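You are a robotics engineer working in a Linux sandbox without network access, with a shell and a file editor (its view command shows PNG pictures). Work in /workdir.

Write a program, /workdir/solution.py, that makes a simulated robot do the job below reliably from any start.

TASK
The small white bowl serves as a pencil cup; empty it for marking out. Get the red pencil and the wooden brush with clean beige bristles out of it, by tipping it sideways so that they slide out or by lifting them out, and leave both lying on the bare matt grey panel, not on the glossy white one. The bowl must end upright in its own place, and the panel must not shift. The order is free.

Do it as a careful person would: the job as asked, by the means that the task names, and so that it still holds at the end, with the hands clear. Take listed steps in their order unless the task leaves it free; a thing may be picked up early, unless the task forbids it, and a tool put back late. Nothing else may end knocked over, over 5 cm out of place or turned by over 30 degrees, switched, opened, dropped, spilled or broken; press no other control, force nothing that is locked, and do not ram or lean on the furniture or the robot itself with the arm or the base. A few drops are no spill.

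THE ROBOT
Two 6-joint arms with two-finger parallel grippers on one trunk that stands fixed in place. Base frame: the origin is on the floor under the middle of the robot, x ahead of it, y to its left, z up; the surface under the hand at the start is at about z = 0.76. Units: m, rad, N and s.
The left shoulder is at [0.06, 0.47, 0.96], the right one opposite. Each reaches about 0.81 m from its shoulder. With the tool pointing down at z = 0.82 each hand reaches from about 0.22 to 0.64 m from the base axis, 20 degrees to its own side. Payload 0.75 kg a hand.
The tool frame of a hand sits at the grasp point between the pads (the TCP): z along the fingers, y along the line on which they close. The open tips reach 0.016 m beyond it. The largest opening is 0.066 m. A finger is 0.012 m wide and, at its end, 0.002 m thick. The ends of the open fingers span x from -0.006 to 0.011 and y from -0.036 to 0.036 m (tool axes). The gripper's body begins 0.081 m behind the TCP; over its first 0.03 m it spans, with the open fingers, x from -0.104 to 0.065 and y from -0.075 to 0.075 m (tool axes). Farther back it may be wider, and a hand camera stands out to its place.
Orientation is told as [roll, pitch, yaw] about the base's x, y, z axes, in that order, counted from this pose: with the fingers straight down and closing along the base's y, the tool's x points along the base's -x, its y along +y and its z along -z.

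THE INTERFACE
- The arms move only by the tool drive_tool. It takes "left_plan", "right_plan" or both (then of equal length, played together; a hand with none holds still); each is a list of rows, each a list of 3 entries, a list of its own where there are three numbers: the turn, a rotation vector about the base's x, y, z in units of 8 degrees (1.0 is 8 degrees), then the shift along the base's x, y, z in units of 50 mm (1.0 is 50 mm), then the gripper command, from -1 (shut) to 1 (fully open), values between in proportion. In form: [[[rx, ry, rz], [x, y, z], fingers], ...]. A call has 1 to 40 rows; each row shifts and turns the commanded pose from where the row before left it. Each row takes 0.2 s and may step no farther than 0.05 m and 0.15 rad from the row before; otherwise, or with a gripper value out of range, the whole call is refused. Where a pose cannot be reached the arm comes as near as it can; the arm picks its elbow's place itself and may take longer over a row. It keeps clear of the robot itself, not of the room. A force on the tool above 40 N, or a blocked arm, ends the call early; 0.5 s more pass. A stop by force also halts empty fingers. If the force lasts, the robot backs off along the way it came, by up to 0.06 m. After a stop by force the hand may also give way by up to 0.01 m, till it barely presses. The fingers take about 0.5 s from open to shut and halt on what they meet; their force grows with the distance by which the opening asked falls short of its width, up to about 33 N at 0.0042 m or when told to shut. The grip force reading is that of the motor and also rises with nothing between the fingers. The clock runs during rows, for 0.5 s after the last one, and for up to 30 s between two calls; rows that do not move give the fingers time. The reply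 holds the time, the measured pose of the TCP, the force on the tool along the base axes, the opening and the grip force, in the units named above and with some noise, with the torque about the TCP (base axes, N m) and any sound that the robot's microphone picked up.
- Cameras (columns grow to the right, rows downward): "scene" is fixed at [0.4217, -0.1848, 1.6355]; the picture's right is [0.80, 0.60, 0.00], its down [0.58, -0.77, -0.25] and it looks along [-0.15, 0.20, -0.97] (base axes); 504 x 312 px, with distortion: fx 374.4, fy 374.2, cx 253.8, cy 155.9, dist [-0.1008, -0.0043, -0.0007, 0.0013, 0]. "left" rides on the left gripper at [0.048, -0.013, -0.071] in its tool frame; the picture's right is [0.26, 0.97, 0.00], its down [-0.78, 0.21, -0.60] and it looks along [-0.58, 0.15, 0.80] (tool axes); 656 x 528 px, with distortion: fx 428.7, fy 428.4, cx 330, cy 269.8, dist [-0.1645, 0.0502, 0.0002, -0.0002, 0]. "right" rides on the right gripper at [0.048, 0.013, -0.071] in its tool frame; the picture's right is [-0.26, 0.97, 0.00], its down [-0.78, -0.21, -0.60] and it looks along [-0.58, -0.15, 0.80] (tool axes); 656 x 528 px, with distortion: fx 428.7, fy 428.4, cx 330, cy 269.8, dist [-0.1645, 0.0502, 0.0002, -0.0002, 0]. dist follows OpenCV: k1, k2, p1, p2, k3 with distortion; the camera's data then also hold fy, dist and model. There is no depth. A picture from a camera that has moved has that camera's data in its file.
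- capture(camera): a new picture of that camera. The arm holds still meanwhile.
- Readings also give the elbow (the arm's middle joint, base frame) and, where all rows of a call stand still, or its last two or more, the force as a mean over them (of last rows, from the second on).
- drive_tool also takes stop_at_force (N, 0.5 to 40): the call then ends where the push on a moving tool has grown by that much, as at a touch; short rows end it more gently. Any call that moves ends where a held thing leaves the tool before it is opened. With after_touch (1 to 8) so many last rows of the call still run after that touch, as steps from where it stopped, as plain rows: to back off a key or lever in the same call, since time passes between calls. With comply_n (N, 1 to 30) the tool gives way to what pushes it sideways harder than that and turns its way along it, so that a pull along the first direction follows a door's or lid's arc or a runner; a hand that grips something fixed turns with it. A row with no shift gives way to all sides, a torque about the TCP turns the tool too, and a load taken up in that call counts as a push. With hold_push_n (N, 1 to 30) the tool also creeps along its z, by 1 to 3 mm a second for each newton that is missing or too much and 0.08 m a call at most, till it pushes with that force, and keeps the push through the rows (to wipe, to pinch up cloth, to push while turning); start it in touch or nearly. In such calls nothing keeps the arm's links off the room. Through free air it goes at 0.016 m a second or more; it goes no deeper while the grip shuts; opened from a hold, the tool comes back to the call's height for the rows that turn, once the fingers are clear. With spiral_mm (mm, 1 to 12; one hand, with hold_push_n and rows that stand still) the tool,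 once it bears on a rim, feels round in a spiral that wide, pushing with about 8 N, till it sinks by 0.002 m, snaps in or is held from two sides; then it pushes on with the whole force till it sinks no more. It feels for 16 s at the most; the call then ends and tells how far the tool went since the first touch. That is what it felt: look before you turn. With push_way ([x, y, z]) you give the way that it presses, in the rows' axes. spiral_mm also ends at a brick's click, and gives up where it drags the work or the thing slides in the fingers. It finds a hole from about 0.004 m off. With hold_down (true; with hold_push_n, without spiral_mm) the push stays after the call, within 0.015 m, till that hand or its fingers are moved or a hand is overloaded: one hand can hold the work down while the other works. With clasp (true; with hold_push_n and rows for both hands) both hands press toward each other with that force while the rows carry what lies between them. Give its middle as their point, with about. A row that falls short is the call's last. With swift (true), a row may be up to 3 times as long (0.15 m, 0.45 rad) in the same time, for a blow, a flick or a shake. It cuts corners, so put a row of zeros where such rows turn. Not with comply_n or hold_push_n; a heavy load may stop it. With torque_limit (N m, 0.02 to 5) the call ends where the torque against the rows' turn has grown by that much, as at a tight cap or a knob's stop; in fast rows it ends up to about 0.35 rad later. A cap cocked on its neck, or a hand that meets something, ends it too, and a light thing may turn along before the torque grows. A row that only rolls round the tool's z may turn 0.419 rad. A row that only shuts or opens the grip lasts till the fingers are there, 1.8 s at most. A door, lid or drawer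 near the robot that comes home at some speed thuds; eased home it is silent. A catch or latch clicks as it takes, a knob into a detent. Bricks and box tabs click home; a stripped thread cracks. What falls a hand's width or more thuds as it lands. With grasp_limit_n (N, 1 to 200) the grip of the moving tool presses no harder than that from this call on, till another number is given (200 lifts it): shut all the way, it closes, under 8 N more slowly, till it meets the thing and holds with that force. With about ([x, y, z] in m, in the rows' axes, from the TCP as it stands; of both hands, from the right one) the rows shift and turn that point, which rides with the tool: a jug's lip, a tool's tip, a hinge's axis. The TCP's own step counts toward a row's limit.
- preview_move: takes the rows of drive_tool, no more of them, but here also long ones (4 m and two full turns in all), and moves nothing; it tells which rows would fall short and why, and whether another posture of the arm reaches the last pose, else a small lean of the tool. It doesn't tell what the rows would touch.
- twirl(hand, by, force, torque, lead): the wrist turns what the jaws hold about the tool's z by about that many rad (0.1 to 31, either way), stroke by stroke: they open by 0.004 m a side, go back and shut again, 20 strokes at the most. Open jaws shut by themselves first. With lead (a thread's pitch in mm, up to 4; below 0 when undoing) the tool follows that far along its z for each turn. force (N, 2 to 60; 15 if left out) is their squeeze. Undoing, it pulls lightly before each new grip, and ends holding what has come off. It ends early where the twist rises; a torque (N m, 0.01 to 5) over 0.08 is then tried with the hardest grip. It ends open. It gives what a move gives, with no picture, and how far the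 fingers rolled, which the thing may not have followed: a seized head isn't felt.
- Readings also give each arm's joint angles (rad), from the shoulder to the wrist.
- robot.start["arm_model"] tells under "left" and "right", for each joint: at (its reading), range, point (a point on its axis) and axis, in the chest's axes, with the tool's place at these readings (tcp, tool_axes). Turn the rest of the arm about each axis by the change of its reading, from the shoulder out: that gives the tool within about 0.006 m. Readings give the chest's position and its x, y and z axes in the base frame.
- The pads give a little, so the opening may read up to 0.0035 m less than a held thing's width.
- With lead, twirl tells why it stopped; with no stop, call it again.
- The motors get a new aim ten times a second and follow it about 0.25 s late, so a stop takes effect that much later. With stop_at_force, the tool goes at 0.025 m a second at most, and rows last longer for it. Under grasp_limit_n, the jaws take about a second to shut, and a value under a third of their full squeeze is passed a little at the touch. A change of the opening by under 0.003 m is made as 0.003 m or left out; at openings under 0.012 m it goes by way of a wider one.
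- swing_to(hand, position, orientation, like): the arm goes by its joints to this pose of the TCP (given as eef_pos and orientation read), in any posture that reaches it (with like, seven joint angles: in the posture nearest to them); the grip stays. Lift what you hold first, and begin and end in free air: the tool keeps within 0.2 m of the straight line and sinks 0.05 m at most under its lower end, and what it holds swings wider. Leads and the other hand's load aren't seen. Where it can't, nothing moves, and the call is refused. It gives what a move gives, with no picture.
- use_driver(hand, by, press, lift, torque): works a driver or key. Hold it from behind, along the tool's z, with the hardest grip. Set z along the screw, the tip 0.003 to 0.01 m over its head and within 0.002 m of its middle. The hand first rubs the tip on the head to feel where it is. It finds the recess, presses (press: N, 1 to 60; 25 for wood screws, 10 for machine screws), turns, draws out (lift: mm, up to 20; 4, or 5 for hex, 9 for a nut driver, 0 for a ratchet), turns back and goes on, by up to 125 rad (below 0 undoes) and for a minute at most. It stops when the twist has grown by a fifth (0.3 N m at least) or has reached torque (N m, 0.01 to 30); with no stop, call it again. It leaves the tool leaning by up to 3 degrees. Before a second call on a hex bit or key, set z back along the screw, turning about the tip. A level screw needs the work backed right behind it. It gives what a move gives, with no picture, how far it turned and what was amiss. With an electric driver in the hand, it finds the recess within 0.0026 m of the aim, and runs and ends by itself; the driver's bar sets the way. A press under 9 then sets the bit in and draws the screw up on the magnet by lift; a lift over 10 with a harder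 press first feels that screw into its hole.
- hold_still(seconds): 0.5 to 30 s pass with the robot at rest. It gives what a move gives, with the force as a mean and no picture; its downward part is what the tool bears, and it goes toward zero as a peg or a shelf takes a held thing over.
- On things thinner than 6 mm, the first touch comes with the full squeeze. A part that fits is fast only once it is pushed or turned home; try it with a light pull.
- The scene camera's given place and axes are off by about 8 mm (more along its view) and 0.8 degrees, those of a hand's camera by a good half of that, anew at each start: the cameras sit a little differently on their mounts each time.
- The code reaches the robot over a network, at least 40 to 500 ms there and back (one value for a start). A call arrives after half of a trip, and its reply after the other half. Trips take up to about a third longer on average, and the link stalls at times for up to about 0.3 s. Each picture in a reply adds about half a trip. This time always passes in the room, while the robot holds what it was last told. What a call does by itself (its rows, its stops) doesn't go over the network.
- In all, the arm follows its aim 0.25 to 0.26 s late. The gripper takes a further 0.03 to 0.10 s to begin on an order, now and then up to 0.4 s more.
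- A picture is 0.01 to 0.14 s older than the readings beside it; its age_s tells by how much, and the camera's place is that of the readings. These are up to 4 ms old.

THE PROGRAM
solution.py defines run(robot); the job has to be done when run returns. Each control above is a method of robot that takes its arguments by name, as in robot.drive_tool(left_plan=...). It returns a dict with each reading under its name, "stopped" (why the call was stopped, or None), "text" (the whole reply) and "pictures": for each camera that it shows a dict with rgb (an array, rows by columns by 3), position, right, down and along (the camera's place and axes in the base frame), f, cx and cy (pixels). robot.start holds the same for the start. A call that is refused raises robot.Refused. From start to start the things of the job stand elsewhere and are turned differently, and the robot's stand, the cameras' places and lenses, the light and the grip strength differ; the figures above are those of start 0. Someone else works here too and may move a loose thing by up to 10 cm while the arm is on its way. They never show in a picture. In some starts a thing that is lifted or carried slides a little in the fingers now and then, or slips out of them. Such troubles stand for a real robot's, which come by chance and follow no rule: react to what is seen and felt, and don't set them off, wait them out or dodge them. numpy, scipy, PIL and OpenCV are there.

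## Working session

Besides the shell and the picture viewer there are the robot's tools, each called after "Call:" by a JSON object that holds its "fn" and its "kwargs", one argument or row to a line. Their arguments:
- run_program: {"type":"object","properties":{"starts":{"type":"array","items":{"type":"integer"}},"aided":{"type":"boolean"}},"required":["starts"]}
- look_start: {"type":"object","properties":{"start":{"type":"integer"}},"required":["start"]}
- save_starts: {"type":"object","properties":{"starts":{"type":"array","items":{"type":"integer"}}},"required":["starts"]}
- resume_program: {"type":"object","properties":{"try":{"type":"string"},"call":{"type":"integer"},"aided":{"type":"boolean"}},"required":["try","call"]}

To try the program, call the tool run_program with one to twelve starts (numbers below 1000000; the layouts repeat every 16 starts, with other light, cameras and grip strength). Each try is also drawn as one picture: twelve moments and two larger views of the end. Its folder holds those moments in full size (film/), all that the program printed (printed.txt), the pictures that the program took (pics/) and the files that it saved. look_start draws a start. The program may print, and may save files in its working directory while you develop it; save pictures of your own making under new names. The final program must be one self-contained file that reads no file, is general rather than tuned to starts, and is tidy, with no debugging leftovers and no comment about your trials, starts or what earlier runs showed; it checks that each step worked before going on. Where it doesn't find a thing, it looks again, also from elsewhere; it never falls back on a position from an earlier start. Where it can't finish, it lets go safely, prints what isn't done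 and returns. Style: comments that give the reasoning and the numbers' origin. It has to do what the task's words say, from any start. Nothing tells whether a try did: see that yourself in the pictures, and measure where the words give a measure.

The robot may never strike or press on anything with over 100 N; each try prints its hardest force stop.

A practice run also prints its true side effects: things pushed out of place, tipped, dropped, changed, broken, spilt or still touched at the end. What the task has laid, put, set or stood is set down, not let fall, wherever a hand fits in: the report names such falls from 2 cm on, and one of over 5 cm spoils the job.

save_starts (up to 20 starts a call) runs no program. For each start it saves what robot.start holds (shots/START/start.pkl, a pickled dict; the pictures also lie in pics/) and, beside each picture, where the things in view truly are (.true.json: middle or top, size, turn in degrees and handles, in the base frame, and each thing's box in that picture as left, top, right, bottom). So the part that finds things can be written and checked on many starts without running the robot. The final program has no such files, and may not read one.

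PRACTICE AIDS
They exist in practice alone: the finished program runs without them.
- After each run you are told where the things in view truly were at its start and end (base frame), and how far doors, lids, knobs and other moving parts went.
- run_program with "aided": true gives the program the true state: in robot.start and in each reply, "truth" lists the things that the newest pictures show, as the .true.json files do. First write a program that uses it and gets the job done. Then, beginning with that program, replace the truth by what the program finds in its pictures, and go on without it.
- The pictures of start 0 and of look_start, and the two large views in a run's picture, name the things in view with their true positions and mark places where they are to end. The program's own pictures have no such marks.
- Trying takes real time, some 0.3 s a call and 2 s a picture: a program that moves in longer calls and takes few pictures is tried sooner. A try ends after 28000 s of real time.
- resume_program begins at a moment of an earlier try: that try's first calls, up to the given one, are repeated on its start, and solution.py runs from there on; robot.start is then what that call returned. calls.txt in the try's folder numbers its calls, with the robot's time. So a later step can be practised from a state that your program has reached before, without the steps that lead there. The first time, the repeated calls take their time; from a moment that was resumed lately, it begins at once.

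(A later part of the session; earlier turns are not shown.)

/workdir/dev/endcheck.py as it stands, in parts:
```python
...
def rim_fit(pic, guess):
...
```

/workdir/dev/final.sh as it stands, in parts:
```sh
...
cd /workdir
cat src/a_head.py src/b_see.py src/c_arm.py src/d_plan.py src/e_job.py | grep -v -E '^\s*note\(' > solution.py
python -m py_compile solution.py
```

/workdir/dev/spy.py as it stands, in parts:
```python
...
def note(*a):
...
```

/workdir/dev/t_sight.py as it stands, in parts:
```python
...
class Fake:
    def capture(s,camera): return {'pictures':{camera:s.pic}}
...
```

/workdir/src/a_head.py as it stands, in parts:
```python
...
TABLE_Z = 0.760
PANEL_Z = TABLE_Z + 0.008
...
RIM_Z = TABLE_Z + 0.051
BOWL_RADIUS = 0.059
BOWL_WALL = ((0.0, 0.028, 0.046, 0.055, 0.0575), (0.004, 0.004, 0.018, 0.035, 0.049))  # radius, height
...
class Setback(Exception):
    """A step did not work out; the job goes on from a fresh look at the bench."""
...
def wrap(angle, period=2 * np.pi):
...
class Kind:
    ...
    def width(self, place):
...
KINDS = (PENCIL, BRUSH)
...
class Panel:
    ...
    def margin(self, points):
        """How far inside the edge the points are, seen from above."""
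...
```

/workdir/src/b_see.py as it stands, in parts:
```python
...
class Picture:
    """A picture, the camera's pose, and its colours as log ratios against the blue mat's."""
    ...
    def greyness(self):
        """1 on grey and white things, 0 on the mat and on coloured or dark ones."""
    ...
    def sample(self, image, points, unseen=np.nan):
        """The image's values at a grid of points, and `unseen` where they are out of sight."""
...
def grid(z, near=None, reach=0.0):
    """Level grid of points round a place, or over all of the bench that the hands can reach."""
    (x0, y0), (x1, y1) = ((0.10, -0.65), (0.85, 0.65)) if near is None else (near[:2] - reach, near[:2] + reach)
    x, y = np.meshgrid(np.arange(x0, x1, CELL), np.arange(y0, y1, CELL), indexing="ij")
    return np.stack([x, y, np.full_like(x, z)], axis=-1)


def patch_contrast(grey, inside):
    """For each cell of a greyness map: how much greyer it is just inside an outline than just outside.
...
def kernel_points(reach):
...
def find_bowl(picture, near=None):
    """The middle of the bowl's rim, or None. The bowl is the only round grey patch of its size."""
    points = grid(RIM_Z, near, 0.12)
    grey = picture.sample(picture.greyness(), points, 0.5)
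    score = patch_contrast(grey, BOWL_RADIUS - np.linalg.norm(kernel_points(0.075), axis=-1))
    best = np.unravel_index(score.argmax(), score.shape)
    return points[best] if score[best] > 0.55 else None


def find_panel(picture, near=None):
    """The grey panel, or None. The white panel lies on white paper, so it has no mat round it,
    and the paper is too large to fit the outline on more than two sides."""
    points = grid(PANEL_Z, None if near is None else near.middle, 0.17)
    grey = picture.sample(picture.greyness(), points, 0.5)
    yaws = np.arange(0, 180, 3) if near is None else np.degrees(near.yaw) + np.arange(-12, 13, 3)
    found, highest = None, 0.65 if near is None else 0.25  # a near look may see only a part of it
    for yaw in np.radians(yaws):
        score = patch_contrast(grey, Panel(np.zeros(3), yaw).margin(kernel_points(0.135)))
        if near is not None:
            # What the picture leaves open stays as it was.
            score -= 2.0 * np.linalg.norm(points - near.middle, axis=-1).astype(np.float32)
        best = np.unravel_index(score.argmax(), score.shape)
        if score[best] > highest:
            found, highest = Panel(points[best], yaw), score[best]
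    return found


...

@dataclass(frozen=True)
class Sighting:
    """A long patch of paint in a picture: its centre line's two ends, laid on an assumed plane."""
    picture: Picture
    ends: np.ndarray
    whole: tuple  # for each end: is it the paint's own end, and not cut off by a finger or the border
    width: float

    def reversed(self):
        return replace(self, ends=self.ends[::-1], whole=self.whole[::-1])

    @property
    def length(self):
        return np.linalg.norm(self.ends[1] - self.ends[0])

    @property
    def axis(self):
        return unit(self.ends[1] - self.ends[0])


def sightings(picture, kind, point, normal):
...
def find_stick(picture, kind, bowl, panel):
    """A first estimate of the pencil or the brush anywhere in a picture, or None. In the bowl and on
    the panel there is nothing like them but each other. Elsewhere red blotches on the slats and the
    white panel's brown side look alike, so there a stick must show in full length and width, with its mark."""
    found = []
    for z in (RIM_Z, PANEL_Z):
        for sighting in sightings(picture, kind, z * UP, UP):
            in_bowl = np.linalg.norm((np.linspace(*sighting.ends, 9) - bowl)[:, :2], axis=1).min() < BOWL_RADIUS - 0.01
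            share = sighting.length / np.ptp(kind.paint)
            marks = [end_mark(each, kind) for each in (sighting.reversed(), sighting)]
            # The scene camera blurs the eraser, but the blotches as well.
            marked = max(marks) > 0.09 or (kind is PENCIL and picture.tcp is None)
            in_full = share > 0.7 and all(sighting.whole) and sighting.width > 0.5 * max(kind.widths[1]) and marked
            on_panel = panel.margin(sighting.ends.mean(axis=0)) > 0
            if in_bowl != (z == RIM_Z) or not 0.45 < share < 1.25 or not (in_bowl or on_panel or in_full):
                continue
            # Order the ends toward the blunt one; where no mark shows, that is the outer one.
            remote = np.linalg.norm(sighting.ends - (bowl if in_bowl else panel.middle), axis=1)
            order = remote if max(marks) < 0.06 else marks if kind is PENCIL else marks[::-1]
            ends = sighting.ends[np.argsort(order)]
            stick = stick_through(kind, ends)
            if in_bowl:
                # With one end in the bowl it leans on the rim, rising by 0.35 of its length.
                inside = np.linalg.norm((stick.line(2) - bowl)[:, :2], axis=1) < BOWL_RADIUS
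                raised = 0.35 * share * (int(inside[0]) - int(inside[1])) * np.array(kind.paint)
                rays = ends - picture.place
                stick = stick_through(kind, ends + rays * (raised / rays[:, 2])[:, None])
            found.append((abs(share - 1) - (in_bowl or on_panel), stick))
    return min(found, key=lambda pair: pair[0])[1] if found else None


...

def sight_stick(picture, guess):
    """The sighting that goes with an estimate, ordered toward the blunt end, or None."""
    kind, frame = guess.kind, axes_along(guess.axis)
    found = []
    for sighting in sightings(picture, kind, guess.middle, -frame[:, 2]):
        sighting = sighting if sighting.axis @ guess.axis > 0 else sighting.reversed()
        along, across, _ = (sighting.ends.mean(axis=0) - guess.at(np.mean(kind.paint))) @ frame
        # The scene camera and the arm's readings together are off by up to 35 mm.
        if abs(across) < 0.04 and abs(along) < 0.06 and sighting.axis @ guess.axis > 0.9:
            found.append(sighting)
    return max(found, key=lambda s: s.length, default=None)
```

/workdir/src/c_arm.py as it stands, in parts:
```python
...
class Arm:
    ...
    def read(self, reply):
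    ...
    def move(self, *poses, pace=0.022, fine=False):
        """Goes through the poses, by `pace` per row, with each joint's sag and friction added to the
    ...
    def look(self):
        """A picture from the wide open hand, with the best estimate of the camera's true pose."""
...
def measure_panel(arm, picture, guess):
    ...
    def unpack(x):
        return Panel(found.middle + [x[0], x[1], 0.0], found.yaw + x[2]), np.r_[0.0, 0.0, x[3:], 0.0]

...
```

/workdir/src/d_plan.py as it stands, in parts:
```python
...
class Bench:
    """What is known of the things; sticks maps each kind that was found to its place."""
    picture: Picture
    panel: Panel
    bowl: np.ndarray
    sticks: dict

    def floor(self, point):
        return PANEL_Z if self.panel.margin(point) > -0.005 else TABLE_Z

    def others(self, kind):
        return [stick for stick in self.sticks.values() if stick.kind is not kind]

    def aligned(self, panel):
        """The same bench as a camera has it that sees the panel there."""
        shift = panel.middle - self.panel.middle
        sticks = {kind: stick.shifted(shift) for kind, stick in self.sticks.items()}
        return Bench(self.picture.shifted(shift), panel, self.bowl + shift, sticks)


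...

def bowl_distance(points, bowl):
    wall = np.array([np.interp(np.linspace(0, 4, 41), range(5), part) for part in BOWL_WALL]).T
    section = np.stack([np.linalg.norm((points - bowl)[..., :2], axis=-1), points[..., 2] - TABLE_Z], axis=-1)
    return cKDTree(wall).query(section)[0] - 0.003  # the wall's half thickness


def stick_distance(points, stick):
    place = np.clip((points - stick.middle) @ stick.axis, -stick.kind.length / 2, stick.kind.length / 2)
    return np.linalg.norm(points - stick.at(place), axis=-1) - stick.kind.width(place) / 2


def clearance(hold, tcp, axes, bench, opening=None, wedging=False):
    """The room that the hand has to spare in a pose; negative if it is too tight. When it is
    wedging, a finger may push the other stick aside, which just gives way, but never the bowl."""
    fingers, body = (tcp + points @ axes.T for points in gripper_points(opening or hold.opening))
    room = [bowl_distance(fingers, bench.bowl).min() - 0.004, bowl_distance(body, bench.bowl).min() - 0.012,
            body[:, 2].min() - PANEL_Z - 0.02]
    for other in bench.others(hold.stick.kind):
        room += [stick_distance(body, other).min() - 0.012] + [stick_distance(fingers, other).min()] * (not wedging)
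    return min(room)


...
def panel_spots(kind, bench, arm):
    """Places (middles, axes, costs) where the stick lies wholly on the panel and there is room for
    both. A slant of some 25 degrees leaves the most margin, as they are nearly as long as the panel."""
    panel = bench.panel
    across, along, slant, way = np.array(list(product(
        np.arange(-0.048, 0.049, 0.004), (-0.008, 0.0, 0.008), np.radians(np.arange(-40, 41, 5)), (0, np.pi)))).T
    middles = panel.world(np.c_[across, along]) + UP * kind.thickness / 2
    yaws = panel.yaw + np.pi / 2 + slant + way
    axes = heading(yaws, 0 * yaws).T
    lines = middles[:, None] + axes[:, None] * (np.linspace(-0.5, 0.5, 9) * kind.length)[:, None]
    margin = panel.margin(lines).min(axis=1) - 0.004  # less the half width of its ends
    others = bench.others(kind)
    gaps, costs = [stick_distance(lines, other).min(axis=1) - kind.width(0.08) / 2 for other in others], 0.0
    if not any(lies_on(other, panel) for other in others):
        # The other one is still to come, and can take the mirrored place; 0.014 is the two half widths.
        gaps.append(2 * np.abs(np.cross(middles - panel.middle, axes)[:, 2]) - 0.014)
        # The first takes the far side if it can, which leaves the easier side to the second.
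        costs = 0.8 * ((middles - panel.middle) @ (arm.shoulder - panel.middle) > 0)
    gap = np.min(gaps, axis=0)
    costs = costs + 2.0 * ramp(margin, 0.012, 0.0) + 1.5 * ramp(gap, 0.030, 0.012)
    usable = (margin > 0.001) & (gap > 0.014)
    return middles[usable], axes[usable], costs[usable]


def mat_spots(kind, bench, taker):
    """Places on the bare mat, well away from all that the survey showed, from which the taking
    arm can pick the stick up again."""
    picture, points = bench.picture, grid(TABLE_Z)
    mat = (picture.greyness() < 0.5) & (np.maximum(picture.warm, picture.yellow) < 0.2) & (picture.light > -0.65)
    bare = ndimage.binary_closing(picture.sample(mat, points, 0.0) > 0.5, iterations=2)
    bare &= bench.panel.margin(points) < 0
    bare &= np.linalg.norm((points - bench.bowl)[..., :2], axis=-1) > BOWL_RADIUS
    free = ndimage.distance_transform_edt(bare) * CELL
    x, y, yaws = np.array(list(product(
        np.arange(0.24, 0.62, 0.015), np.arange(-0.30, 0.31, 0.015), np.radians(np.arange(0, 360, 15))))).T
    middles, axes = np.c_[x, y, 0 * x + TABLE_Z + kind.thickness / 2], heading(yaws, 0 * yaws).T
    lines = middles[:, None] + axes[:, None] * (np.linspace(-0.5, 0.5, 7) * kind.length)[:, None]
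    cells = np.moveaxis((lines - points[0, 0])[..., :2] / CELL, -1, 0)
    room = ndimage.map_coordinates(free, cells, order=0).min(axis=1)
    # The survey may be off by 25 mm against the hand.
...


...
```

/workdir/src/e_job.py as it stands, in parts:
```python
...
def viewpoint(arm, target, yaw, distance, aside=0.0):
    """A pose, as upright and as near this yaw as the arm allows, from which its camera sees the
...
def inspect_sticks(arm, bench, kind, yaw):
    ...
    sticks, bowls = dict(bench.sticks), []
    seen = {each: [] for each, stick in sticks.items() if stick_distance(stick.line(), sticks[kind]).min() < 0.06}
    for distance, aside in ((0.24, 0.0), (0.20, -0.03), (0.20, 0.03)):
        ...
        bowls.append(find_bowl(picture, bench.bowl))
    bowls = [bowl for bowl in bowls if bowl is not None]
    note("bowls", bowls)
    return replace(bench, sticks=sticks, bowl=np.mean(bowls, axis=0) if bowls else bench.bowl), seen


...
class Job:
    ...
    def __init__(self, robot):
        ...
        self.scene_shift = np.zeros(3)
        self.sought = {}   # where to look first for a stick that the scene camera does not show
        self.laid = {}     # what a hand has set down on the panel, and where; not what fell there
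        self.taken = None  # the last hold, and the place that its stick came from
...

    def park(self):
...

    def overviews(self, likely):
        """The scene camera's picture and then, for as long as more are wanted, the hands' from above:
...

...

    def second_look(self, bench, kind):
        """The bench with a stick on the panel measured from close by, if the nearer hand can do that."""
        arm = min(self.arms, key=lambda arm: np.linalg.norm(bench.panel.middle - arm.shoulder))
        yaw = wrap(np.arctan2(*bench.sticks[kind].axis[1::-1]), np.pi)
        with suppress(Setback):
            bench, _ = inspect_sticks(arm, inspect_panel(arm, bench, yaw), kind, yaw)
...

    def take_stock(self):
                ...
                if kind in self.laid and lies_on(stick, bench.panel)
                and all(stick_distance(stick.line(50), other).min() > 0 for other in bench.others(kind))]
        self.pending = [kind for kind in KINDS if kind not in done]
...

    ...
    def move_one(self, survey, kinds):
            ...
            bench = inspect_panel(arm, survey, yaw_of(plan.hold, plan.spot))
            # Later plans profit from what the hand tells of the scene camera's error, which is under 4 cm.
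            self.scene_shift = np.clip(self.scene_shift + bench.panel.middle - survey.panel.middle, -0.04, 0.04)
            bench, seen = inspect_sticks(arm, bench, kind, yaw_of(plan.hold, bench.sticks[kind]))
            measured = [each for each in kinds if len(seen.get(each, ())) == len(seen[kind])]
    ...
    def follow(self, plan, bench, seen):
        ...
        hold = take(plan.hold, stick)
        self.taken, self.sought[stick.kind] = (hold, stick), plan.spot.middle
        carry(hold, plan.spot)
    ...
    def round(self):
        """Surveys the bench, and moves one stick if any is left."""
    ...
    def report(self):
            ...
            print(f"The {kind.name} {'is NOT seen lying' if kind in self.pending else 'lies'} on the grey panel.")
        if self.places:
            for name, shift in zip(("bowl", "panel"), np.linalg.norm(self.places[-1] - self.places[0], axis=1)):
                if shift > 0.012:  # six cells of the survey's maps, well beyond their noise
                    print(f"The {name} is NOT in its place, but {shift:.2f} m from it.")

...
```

```bash
cd /workdir && cat dev/spy.py dev/fault.py dev/nt.sh; cat dev/t_scene.py; cat dev/endcheck.py; cp -r src src_v4b
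```

```text
# ======================= development only
import pickle, traceback, time as _time
def _fmt(a):
    if isinstance(a, Stick):
        return f"[{a.kind.name[:3]} {np.round(a.middle*1e3,1)} yaw {np.degrees(np.arctan2(a.axis[1],a.axis[0])):.1f} rise {np.degrees(np.arcsin(a.axis[2])):.1f}]"
    if isinstance(a, Panel):
        return f"[panel {np.round(a.middle[:2]*1e3,1)} yaw {np.degrees(wrap(a.yaw,np.pi)):.1f}]"
    if isinstance(a, Plan):
        h=a.hold
        return f"[{h.arm.side} c={a.cost:.1f} final={a.final} s={-h.stick.middle@h.stick.axis*1e3:.0f} way={np.sign(h.stick.axis[0]):.0f} lean={np.degrees(np.arcsin(h.stick.axis[2])):.0f} -> {_fmt(a.spot)}]"
    if isinstance(a, Sighting):
        return f"<{a.length*1e3:.0f} w{a.width*1e3:.1f} {int(a.whole[0])}{int(a.whole[1])}>"
    if isinstance(a, (list,tuple)):
        return ' '.join(_fmt(b) for b in a)
    if isinstance(a, np.ndarray):
        if a.shape==(6,): return f"{np.round(a[:3]*1e3,1)} {np.round(np.degrees(a[3:]),2)}"
        return str(np.round(a*1e3,1)) if np.abs(a).max()<1 else str(np.round(a,1))
    if isinstance(a, (float,np.floating)):
        return f"{a:.4f}" if abs(a)<0.1 else f"{a:.1f}"
    return str(a)
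_notes=open('notes.txt','w')
def note(*a):
    _notes.write(f"{_spy.n:3d} "+_fmt(a)+"\n"); _notes.flush()
class Spy:
    def __init__(s, robot):
        s.r=robot; s.start=robot.start; s.Refused=robot.Refused; s.log=[]; s.n=0; s.last={}
    def __getattr__(s, name):
        f=getattr(s.r,name)
        def call(**k):
            s.n+=1
            try: r=f(**k)
            except Exception as e:
                s.log.append((name,k,('refused',str(e)))); raise
            s.log.append((name,k,r))
            if r.get('stopped'): note('STOPPED',r['stopped'],r['text'][:300].replace('\n',' | '))
            if 'sound' in r.get('text','') or 'heard' in r.get('text',''): note('SOUND',[l for l in r['text'].split('\n') if 'sound' in l or 'heard' in l])
            if name=='capture':
                for t in r.get('truth',[]):
                    if t['name'] in('pencil','paint brush','small bowl','bare panel') and 'centre' in t and 'size' in t:
                        v=(tuple(t['centre']),t['yaw'],t.get('tilt'))
                        if s.last.get(t['name'])!=v: s.last[t['name']]=v; note('   TRUE',t['name'],*v[0:1].__class__(np.array(x) for x in v[0:1]),v[1],v[2],str(t.get('foot_top_z')))
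            return r
        return call
_run=run
def run(robot):
    global _spy
    _spy=Spy(robot); t0=_time.process_time()
    try: _run(_spy)
    except Exception: traceback.print_exc(); note(traceback.format_exc())
    note('cpu',_time.process_time()-t0)
    pickle.dump((robot.start,_spy.log),open('log.pkl','wb'))

# ======================= development only: own faults, to exercise the recovery
MODES = "@MODES@"
_state = dict(n=0, job=None, bench=None)
_init, _carry, _close = Job.__init__, carry, close_in
def _job_init(self, robot):
    _init(self, robot); _state['job'] = self
    _state['rng'] = np.random.default_rng(int(abs(robot.start['left_eef_pos'][0]) * 1e4) + @SEED@)
    _state['mode'] = _state['rng'].choice(list(MODES)); note('MODE', _state['mode'])
Job.__init__ = _job_init
def close_in(hold, bench, seen):
    _state['bench'] = bench
    return _close(hold, bench, seen)
def carry(hold, spot):
    _state['n'] += 1; job, rng, mode, arm, bench = _state['job'], _state['rng'], _state['mode'], hold.arm, _state['bench']
    stick = hold.placed(arm.tcp, arm.axes); others = bench.others(stick.kind)
    if mode == 'A' and _state['n'] == 1:
        _carry(hold, spot)
        d = (others[0].middle - stick.middle) * [1, 0, 0]; gap = rng.uniform(0.011, 0.014)
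        job.taken = hold, job.taken[1].shifted(d - gap * unit(d))
        raise Setback('fault A')
    if mode == 'B' and _state['n'] == 1:
        share = rng.uniform(0.0, 0.8)
        axis = unit(stick.axis * [1, 1, 0] * (1 - share) + share * spot.axis + 1e-3)
        _carry(hold, Stick(stick.kind, stick.middle + share * (spot.middle - stick.middle), axis))
        arm.grip(0.025); arm.grip(0.0); raise Setback(f'fault B {share:.2f}')
    if mode == 'C' and job.laid and 'done' not in _state:
        _state['done'] = 1
        _carry(hold, Stick(stick.kind, spot.middle + rng.uniform(0.6, 1.1) * (others[0].middle - spot.middle), turn(UP * rng.uniform(-0.35, 0.35)) @ spot.axis))
        arm.grip(0.025); arm.grip(0.0); raise Setback('fault C')
    return _carry(hold, spot)
_carry2, _find = carry, find_stick
def carry(hold, spot):
    if _state['mode'] == 'D' and 'd' not in _state:
        _state['d'] = 1
        _carry(hold, spot); _state['job'].taken = None
        raise Setback('fault D')
    return _carry2(hold, spot)
def find_stick(picture, kind, bowl, panel):
    if _state['mode'] in 'DE' and picture.tcp is None and kind is PENCIL and _state['mode'] == 'E':
        return None
    return _find(picture, kind, bowl, panel)
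_pic_init = Picture.__init__
def _pic(self, data):
    mode = _state.get('mode')
    if mode in ('F', 'G') and data['rgb'].shape[1] < 600:
        _pic_init(self, data); rgb = data['rgb'].astype(np.float32)
        if mode == 'G':
            rgb = rgb * (300 / np.median(rgb[(self.greyness() < 0.5) & (np.maximum(self.warm, self.yellow) < 0.2) & (self.light > -0.65)][:, 1]))
        else:
            v, u = np.mgrid[:rgb.shape[0], :rgb.shape[1]]
            p = self.on_plane(np.c_[u.ravel(), v.ravel()], TABLE_Z * UP, UP).reshape(*u.shape, 3)
            g = np.exp(-((p[..., 0] - 0.30) / 0.07) ** 4 - ((p[..., 1] - 0.16) / 0.2) ** 4)[..., None] * (p[..., :1] > 0.23)
            rgb = rgb + 0.85 * g * (np.array([250, 240, 238]) - rgb)
        data = {**data, 'rgb': np.clip(rgb, 0, 255).astype(np.uint8)}
        cv2.imwrite('faulted_scene.png', data['rgb'][..., ::-1])
    _pic_init(self, data)
Picture.__init__ = _pic
#!/bin/bash
# condensed notes
for r in "$@"; do echo "== $r"; grep -v -E "^ *[0-9]+ (bowls|fit|panel) " /workdir/runs/$r/notes.txt | cut -c1-170; done
import sys,json,pickle,time,glob; sys.path.insert(0,'dev')
exec(open('src/a_head.py').read()+open('src/b_see.py').read())
np.set_printoptions(precision=0,suppress=True,linewidth=200)
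# all scene pictures of aided runs against the truth; prints only what is off
errs=[]
for pat in sys.argv[1:]:
  for r in sorted(glob.glob(f'runs/{pat}*')):
    start,log=pickle.load(open(r+'/log.pkl','rb')); T={}
    for i,(n,k,rep) in enumerate([('',{},start)]+log):
        if not isinstance(rep,dict): continue
        for t in rep.get('truth',[]):
            if t['name']=='bare panel' and 'top' in t: T['top']=t
            elif 'centre' in t: T[t['name']]=t
        if n!='capture' or k['camera']!='scene': continue
        p=Picture(rep['pictures']['scene']); b=find_bowl(p); pa=find_panel(p)
        if b is None or pa is None: print(r,i,'no bowl/panel',b,pa); continue
        off=pa.middle-T['top']['top']
        for kind,nm in ((PENCIL,'pencil'),(BRUSH,'paint brush')):
            st=find_stick(p,kind,b,pa)
            if st is None: print(r,i,nm,'None'); continue
            e=(st.middle-off-T[nm]['centre'])*1e3; dy=np.degrees(wrap(np.arctan2(st.axis[1],st.axis[0])-np.radians(T[nm]['yaw']+180)))
            errs.append((*e,dy,T[nm]['centre'][2]<0.78))
            if np.abs(e[:2]).max()>12 or abs(dy)>8 or is_covered(p,st): print(r,i,nm,e,round(dy),'covered' if is_covered(p,st) else '')
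E=np.array(errs)
for f in (0,1): print('flat' if f else 'bowl',(E[:,4]==f).sum(),np.round(E[E[:,4]==f].mean(0),1).tolist(),np.round(E[E[:,4]==f].std(0),1).tolist())
"""Independent check of a finished try from its first and last scene pictures.
Bowl and panel shift by sub-pixel template matching of their outlines; montage of both crops."""
import sys, glob, json, os
import numpy as np, cv2
from PIL import Image, ImageDraw
sys.path.insert(0, '/workdir')
import solution as S

def load(p):
    d = json.load(open(p[:-4] + '.json')); d['rgb'] = np.array(Image.open(p).convert('RGB')); return d

def rim_fit(pic, guess):
    # radial edge of the greyness map, circle fit on the rim plane
    g = pic.warm - 0.5 * pic.yellow
    ang = np.linspace(0, 2*np.pi, 90, endpoint=False); r = np.arange(0.045, 0.075, 0.0005)
    c = guess.copy()
    for _ in range(3):
        pts = c + r[None, :, None] * np.stack([np.cos(ang), np.sin(ang), 0*ang], -1)[:, None]
        v = pic.sample(g, pts, 0.0)
        from scipy import ndimage
        d = -ndimage.gaussian_filter1d(v, 2, axis=1, order=1)
        e = pts[np.arange(len(ang)), d.argmax(1)]
        from scipy.optimize import least_squares
        f = least_squares(lambda x: np.linalg.norm(e[:, :2] - x[:2], axis=1) - x[2], np.r_[c[:2], 0.059], loss='cauchy', f_scale=0.001)
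        c = np.r_[f.x[:2], c[2]]
    return c, f.x[2]

tiles = []
for run in sys.argv[2:]:
    sc = sorted(glob.glob(run + '/pics/*_scene.png'))
    a, b = load(sc[1]), load(sc[-1])
    A, B = S.Picture(a), S.Picture(b)
    b0, b1 = S.find_bowl(A), S.find_bowl(B)
    p0, p1 = S.find_panel(A), S.find_panel(B)
    if b0 is None or b1 is None or p0 is None or p1 is None:
        print(run, 'not all seen', b0, b1, p0, p1)
        c = np.array([0.38, 0.0, 0.77])
    else:
        (c0, r0), (c1, r1) = rim_fit(A, b0), rim_fit(B, b1)
        print(os.path.basename(run), 'bowl shift %.1f mm' % (1000*np.linalg.norm(c1-c0)), 'radius %.1f -> %.1f' % (1000*r0, 1000*r1), 'scene pics', len(sc)-1)
        c = (b1 + p1.middle) / 2
    u, v = B.project(c).astype(int)
    row = []
    for d in (a, b):
        im = np.pad(d['rgb'], ((120,120),(120,120),(0,0)))[v+120-100:v+120+100, u+120-100:u+120+100]
        row.append(cv2.resize(im, (260, 260), interpolation=cv2.INTER_CUBIC))
    t = Image.fromarray(np.hstack(row)); ImageDraw.Draw(t).text((4, 4), os.path.basename(run), fill=(255, 255, 0))
    tiles.append(np.array(t))
while len(tiles) % 3: tiles.append(np.zeros_like(tiles[0]))
Image.fromarray(np.vstack([np.hstack(tiles[i:i+3]) for i in range(0, len(tiles), 3)])).save(sys.argv[1])
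```

```bash
cd /workdir && python - <<'EOF'
import re
def sub(path, old, new, count=1):
    s=open(path).read()
    assert s.count(old)>=1, (path, old)
    assert count!=1 or s.count(old)==1, (path, old, s.count(old))
    open(path,'w').write(s.replace(old,new))

# ---- head
sub('src/a_head.py','''@dataclass(frozen=True)
class Stick:
    """Where the pencil or the brush is; axis points to its blunt end."""
    kind: Kind
    middle: np.ndarray
    axis: np.ndarray

    def at(self, place):
        return self.middle + np.multiply.outer(place, self.axis)

    def line(self, count=25):
        return self.at(np.linspace(-0.5, 0.5, count) * self.kind.length)

    def shifted(self, shift):
        return replace(self, middle=self.middle + shift)


@dataclass(frozen=True)
class Panel:
''','''class Thing:
    """Something on the bench, known by its middle."""

    def shifted(self, shift):
        return replace(self, middle=self.middle + shift)

    def apart(self, points):
        """How far from its middle the points are, seen from above."""
        return np.linalg.norm(points[..., :2] - self.middle[:2], axis=-1)


@dataclass(frozen=True)
class Stick(Thing):
    """Where the pencil or the brush is; axis points to its blunt end."""
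    kind: Kind
    middle: np.ndarray
    axis: np.ndarray

    def at(self, place):
        return self.middle + np.multiply.outer(place, self.axis)

    def line(self, count=25):
        return self.at(np.linspace(-0.5, 0.5, count) * self.kind.length)

    def distance(self, points):
        """How far from its surface the points are."""
        place = np.clip((points - self.middle) @ self.axis, -self.kind.length / 2, self.kind.length / 2)
        return np.linalg.norm(points - self.at(place), axis=-1) - self.kind.width(place) / 2


@dataclass(frozen=True)
class Bowl(Thing):
    """The bowl, by the middle of its rim."""
    middle: np.ndarray

    def distance(self, points):
        """How far from its wall, which is 6 mm thick, the points are."""
        wall = np.array([np.interp(np.linspace(0, 4, 41), range(5), part) for part in BOWL_WALL]).T
        return cKDTree(wall).query(np.stack([self.apart(points), points[..., 2] - TABLE_Z], axis=-1))[0] - 0.003


@dataclass(frozen=True)
class Panel(Thing):
''')

# ---- see
sub('src/b_see.py','''    """The middle of the bowl's rim, or None. The bowl is the only round grey patch of its size."""
    points = grid(RIM_Z, near, 0.12)
''','''    """The bowl, or None. It is the only round grey patch of its size."""
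    points = grid(RIM_Z, near, 0.12)
''')
sub('src/b_see.py','''    return points[best] if score[best] > 0.55 else None''','''    return Bowl(points[best]) if score[best] > 0.55 else None''')
sub('src/b_see.py','''    """Level grid of points round a place, or over all of the bench that the hands can reach."""
    (x0, y0), (x1, y1) = ((0.10, -0.65), (0.85, 0.65)) if near is None else (near[:2] - reach, near[:2] + reach)
''','''    """Level grid of points round a thing, or over all of the bench that the hands can reach."""
    (x0, y0), (x1, y1) = near.middle[:2] + [[-reach], [reach]] if near else ((0.10, -0.65), (0.85, 0.65))
''')
sub('src/b_see.py','''    points = grid(PANEL_Z, None if near is None else near.middle, 0.17)
    grey = picture.sample(picture.greyness(), points, 0.5)
    yaws = np.arange(0, 180, 3) if near is None else np.degrees(near.yaw) + np.arange(-12, 13, 3)
    found, highest = None, 0.65 if near is None else 0.25  # a near look may see only a part of it
    for yaw in np.radians(yaws):
        score = patch_contrast(grey, Panel(np.zeros(3), yaw).margin(kernel_points(0.135)))
        if near is not None:
            # What the picture leaves open stays as it was.
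            score -= 2.0 * np.linalg.norm(points - near.middle, axis=-1).astype(np.float32)
''','''    points = grid(PANEL_Z, near, 0.17)
    grey = picture.sample(picture.greyness(), points, 0.5)
    yaws = np.degrees(near.yaw) + np.arange(-12, 13, 3) if near else np.arange(0, 180, 3)
    # In full view it scores over 0.8. The paper scores up to 0.6, or 0.7 where a hand's picture cuts it off.
    found, highest = None, 0.65 if picture.tcp is None else 0.76
    if near:
        highest = 0.25  # a close look may show only a part of it
    for yaw in np.radians(yaws):
        score = patch_contrast(grey, Panel(np.zeros(3), yaw).margin(kernel_points(0.135)))
        if near:
            score -= 2.0 * near.apart(points).astype(np.float32)  # what the picture leaves open stays as it was
''')
sub('src/b_see.py','''            in_bowl = np.linalg.norm((np.linspace(*sighting.ends, 9) - bowl)[:, :2], axis=1).min() < BOWL_RADIUS - 0.01
''','''            in_bowl = bowl.apart(np.linspace(*sighting.ends, 9)).min() < BOWL_RADIUS - 0.01
''')
sub('src/b_see.py','''            remote = np.linalg.norm(sighting.ends - (bowl if in_bowl else panel.middle), axis=1)
''','''            remote = (bowl if in_bowl else panel).apart(sighting.ends)
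''')
sub('src/b_see.py','''                inside = np.linalg.norm((stick.line(2) - bowl)[:, :2], axis=1) < BOWL_RADIUS
''','''                inside = bowl.apart(stick.line(2)) < BOWL_RADIUS
''')
sub('src/b_see.py','''def sight_stick(picture, guess):''','''def anchored(picture, bowl, panel):
    """A hand's picture, shifted till the nearer of the bowl and the panel shows where it is known to be.
    The hand's readings alone leave it centimetres off, which would put a stick beside the bowl, not in it."""
    known, find = min((bowl, find_bowl), (panel, find_panel), key=lambda pair: pair[0].apart(picture.tcp))
    seen = find(picture)
    return picture.shifted(known.middle - seen.middle) if seen and known.apart(seen.middle) < 0.08 else picture


def sight_stick(picture, guess):''')

# ---- arm
sub('src/c_arm.py','''Panel(found.middle + [x[0], x[1], 0.0], found.yaw + x[2])''','''Panel(found.middle + [x[0], x[1], 0.0], found.yaw + x[2])''')

# ---- plan
sub('src/d_plan.py','''    bowl: np.ndarray
''','''    bowl: Bowl
''')
sub('src/d_plan.py','''panel, self.bowl + shift, sticks)''','''panel, self.bowl.shifted(shift), sticks)''')
sub('src/d_plan.py','''def bowl_distance(points, bowl):
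    wall = np.array([np.interp(np.linspace(0, 4, 41), range(5), part) for part in BOWL_WALL]).T
    section = np.stack([np.linalg.norm((points - bowl)[..., :2], axis=-1), points[..., 2] - TABLE_Z], axis=-1)
    return cKDTree(wall).query(section)[0] - 0.003  # the wall's half thickness


def stick_distance(points, stick):
    place = np.clip((points - stick.middle) @ stick.axis, -stick.kind.length / 2, stick.kind.length / 2)
    return np.linalg.norm(points - stick.at(place), axis=-1) - stick.kind.width(place) / 2


''','')
sub('src/d_plan.py','''[bowl_distance(fingers, bench.bowl).min() - 0.004, bowl_distance(body, bench.bowl).min() - 0.012,''','''[bench.bowl.distance(fingers).min() - 0.004, bench.bowl.distance(body).min() - 0.012,''')
sub('src/d_plan.py','''[stick_distance(body, other).min() - 0.012] + [stick_distance(fingers, other).min()] * (not wedging)''','''[other.distance(body).min() - 0.012] + [other.distance(fingers).min()] * (not wedging)''')
sub('src/d_plan.py','''[stick_distance(lines, other).min(axis=1)''','''[other.distance(lines).min(axis=1)''')
sub('src/d_plan.py','''    bare &= bench.panel.margin(points) < 0
    bare &= np.linalg.norm((points - bench.bowl)[..., :2], axis=-1) > BOWL_RADIUS
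''','''    bare &= (bench.panel.margin(points) < 0) & (bench.bowl.apart(points) > BOWL_RADIUS)
''')

# ---- job
sub('src/e_job.py','''if stick_distance(stick.line(), sticks[kind]).min() < 0.06}''','''if sticks[kind].distance(stick.line()).min() < 0.06}''')
sub('src/e_job.py','''    bowls = [bowl for bowl in bowls if bowl is not None]
    note("bowls", bowls)
    return replace(bench, sticks=sticks, bowl=np.mean(bowls, axis=0) if bowls else bench.bowl), seen
''','''    middles = [bowl.middle for bowl in bowls if bowl] or [bench.bowl.middle]
    note("bowls", middles)
    return replace(bench, sticks=sticks, bowl=Bowl(np.mean(middles, axis=0))), seen
''')
sub('src/e_job.py','''all(stick_distance(stick.line(50), other).min() > 0 for''','''all(other.distance(stick.line(50)).min() > 0 for''')
s=open('src/e_job.py').read()
a=s.index('    def overviews(self, likely):'); b=s.index('    def second_look(self')
s=s[:a]+'''    def nearer(self, place):
        return min(self.arms, key=lambda arm: np.linalg.norm(place - arm.shoulder))

    def overview(self, place):
        """A picture of a place from above, by the nearer hand."""
        arm = self.nearer(place)
        next(other for other in self.arms if other is not arm).park()
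        arm.move(viewpoint(arm, np.r_[place[:2], TABLE_Z], 0.0, 0.36))
        return arm.look()

    def seek(self, name, find, *near):
        """Has the hands look for a thing that the scene camera does not show: where it was last, at these
        other things, and then all over the bench. Returns what `find` makes of a picture, or None."""
        likely = [thing.middle for thing in (self.known.get(name), *near) if thing]
        # The views overlap by a stick's length, so that one of them shows it whole.
        sweep = [np.array([x, y, TABLE_Z]) for y, x in product(np.linspace(0.30, -0.30, 6), (0.30, 0.48))]
        for place in likely + sweep:
            with suppress(Setback):
                thing = find(self.overview(place))
                note("seek", getattr(name, "name", name), place, thing)
                if thing and thing.apart(place) > 0.08:
                    # Seen aslant, it is off by up to 7 cm for the hand's unknown lean.
                    thing = find(self.overview(thing.middle))
                    note("again", thing)
                if thing:
                    return thing
        return None

    def survey(self):
        """Finds the bowl, the panel and the sticks, as far as any camera shows them."""
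        self.park()
        scene = Picture(self.robot.capture(camera="scene")["pictures"]["scene"]).shifted(self.scene_shift)
        bowl, panel = find_bowl(scene), find_panel(scene)
        if bowl and panel:
            self.places.append(np.array([bowl.middle, panel.middle]) - self.scene_shift)
        bowl = self.known["bowl"] = bowl or self.seek("bowl", find_bowl)
        panel = self.known["panel"] = panel or self.seek("panel", find_panel)
        if not (bowl and panel):
            raise Setback("the bowl or the grey panel is not in sight")
        sticks = {}
        for kind in KINDS:
            stick = find_stick(scene, kind, bowl, panel) or self.seek(
                kind, lambda picture: find_stick(anchored(picture, bowl, panel), kind, bowl, panel), bowl, panel)
            if stick:
                sticks[kind] = self.known[kind] = stick
        self.park()
        note("survey", panel, bowl.middle, *sticks.values())
        return Bench(scene, panel, bowl, sticks)

'''+s[b:]
open('src/e_job.py','w').write(s)
sub('src/e_job.py','''        self.sought = {}   # where to look first for a stick that the scene camera does not show
''','''        self.known = {}    # each thing as it was last seen or put
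''')
sub('src/e_job.py','''        arm = min(self.arms, key=lambda arm: np.linalg.norm(bench.panel.middle - arm.shoulder))
        yaw = wrap(np.arctan2(*bench.sticks[kind].axis[1::-1]), np.pi)
''','''        arm, yaw = self.nearer(bench.panel.middle), wrap(np.arctan2(*bench.sticks[kind].axis[1::-1]), np.pi)
''')
sub('src/e_job.py','''            # Later plans profit from what the hand tells of the scene camera's error, which is under 4 cm.
            self.scene_shift = np.clip(self.scene_shift + bench.panel.middle - survey.panel.middle, -0.04, 0.04)
''','''            if self.places:
                # Later plans profit from what the hand tells of the scene camera's error, which is under 4 cm.
                self.scene_shift = np.clip(bench.panel.middle - self.places[-1][1], -0.04, 0.04)
''')
sub('src/e_job.py','''self.taken, self.sought[stick.kind] = (hold, stick), plan.spot.middle''','''self.taken, self.known[stick.kind] = (hold, stick), plan.spot''')
sub('dev/spy.py','''    if isinstance(a, Plan):''','''    if isinstance(a, Bowl):
        return f"[bowl {np.round(a.middle[:2]*1e3,1)}]"
    if isinstance(a, Plan):''')
sub('dev/endcheck.py','''        (c0, r0), (c1, r1) = rim_fit(A, b0), rim_fit(B, b1)''','''        b0, b1 = b0.middle, b1.middle
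        (c0, r0), (c1, r1) = rim_fit(A, b0), rim_fit(B, b1)''')
EOF
grep -n "stick_distance\|bowl_distance\|sought\|bench.bowl" src/*.py; dev/fbuild.sh G; python -m pyflakes solution.py 2>/dev/null | head; awk 'length>120' src/*.py
```

```text
src/b_see.py:75:CELL = 0.002  # of the maps in which things are sought; about a pixel of the scene camera
src/b_see.py:127:    """Rays to the top face's edge, sought across the expected outline from the inside outward:
src/d_plan.py:78:    room = [bench.bowl.distance(fingers).min() - 0.004, bench.bowl.distance(body).min() - 0.012,
src/d_plan.py:173:    bare &= (bench.panel.margin(points) < 0) & (bench.bowl.apart(points) > BOWL_RADIUS)
src/e_job.py:56:        bowls.append(find_bowl(picture, bench.bowl))
src/e_job.py:57:    middles = [bowl.middle for bowl in bowls if bowl] or [bench.bowl.middle]
```

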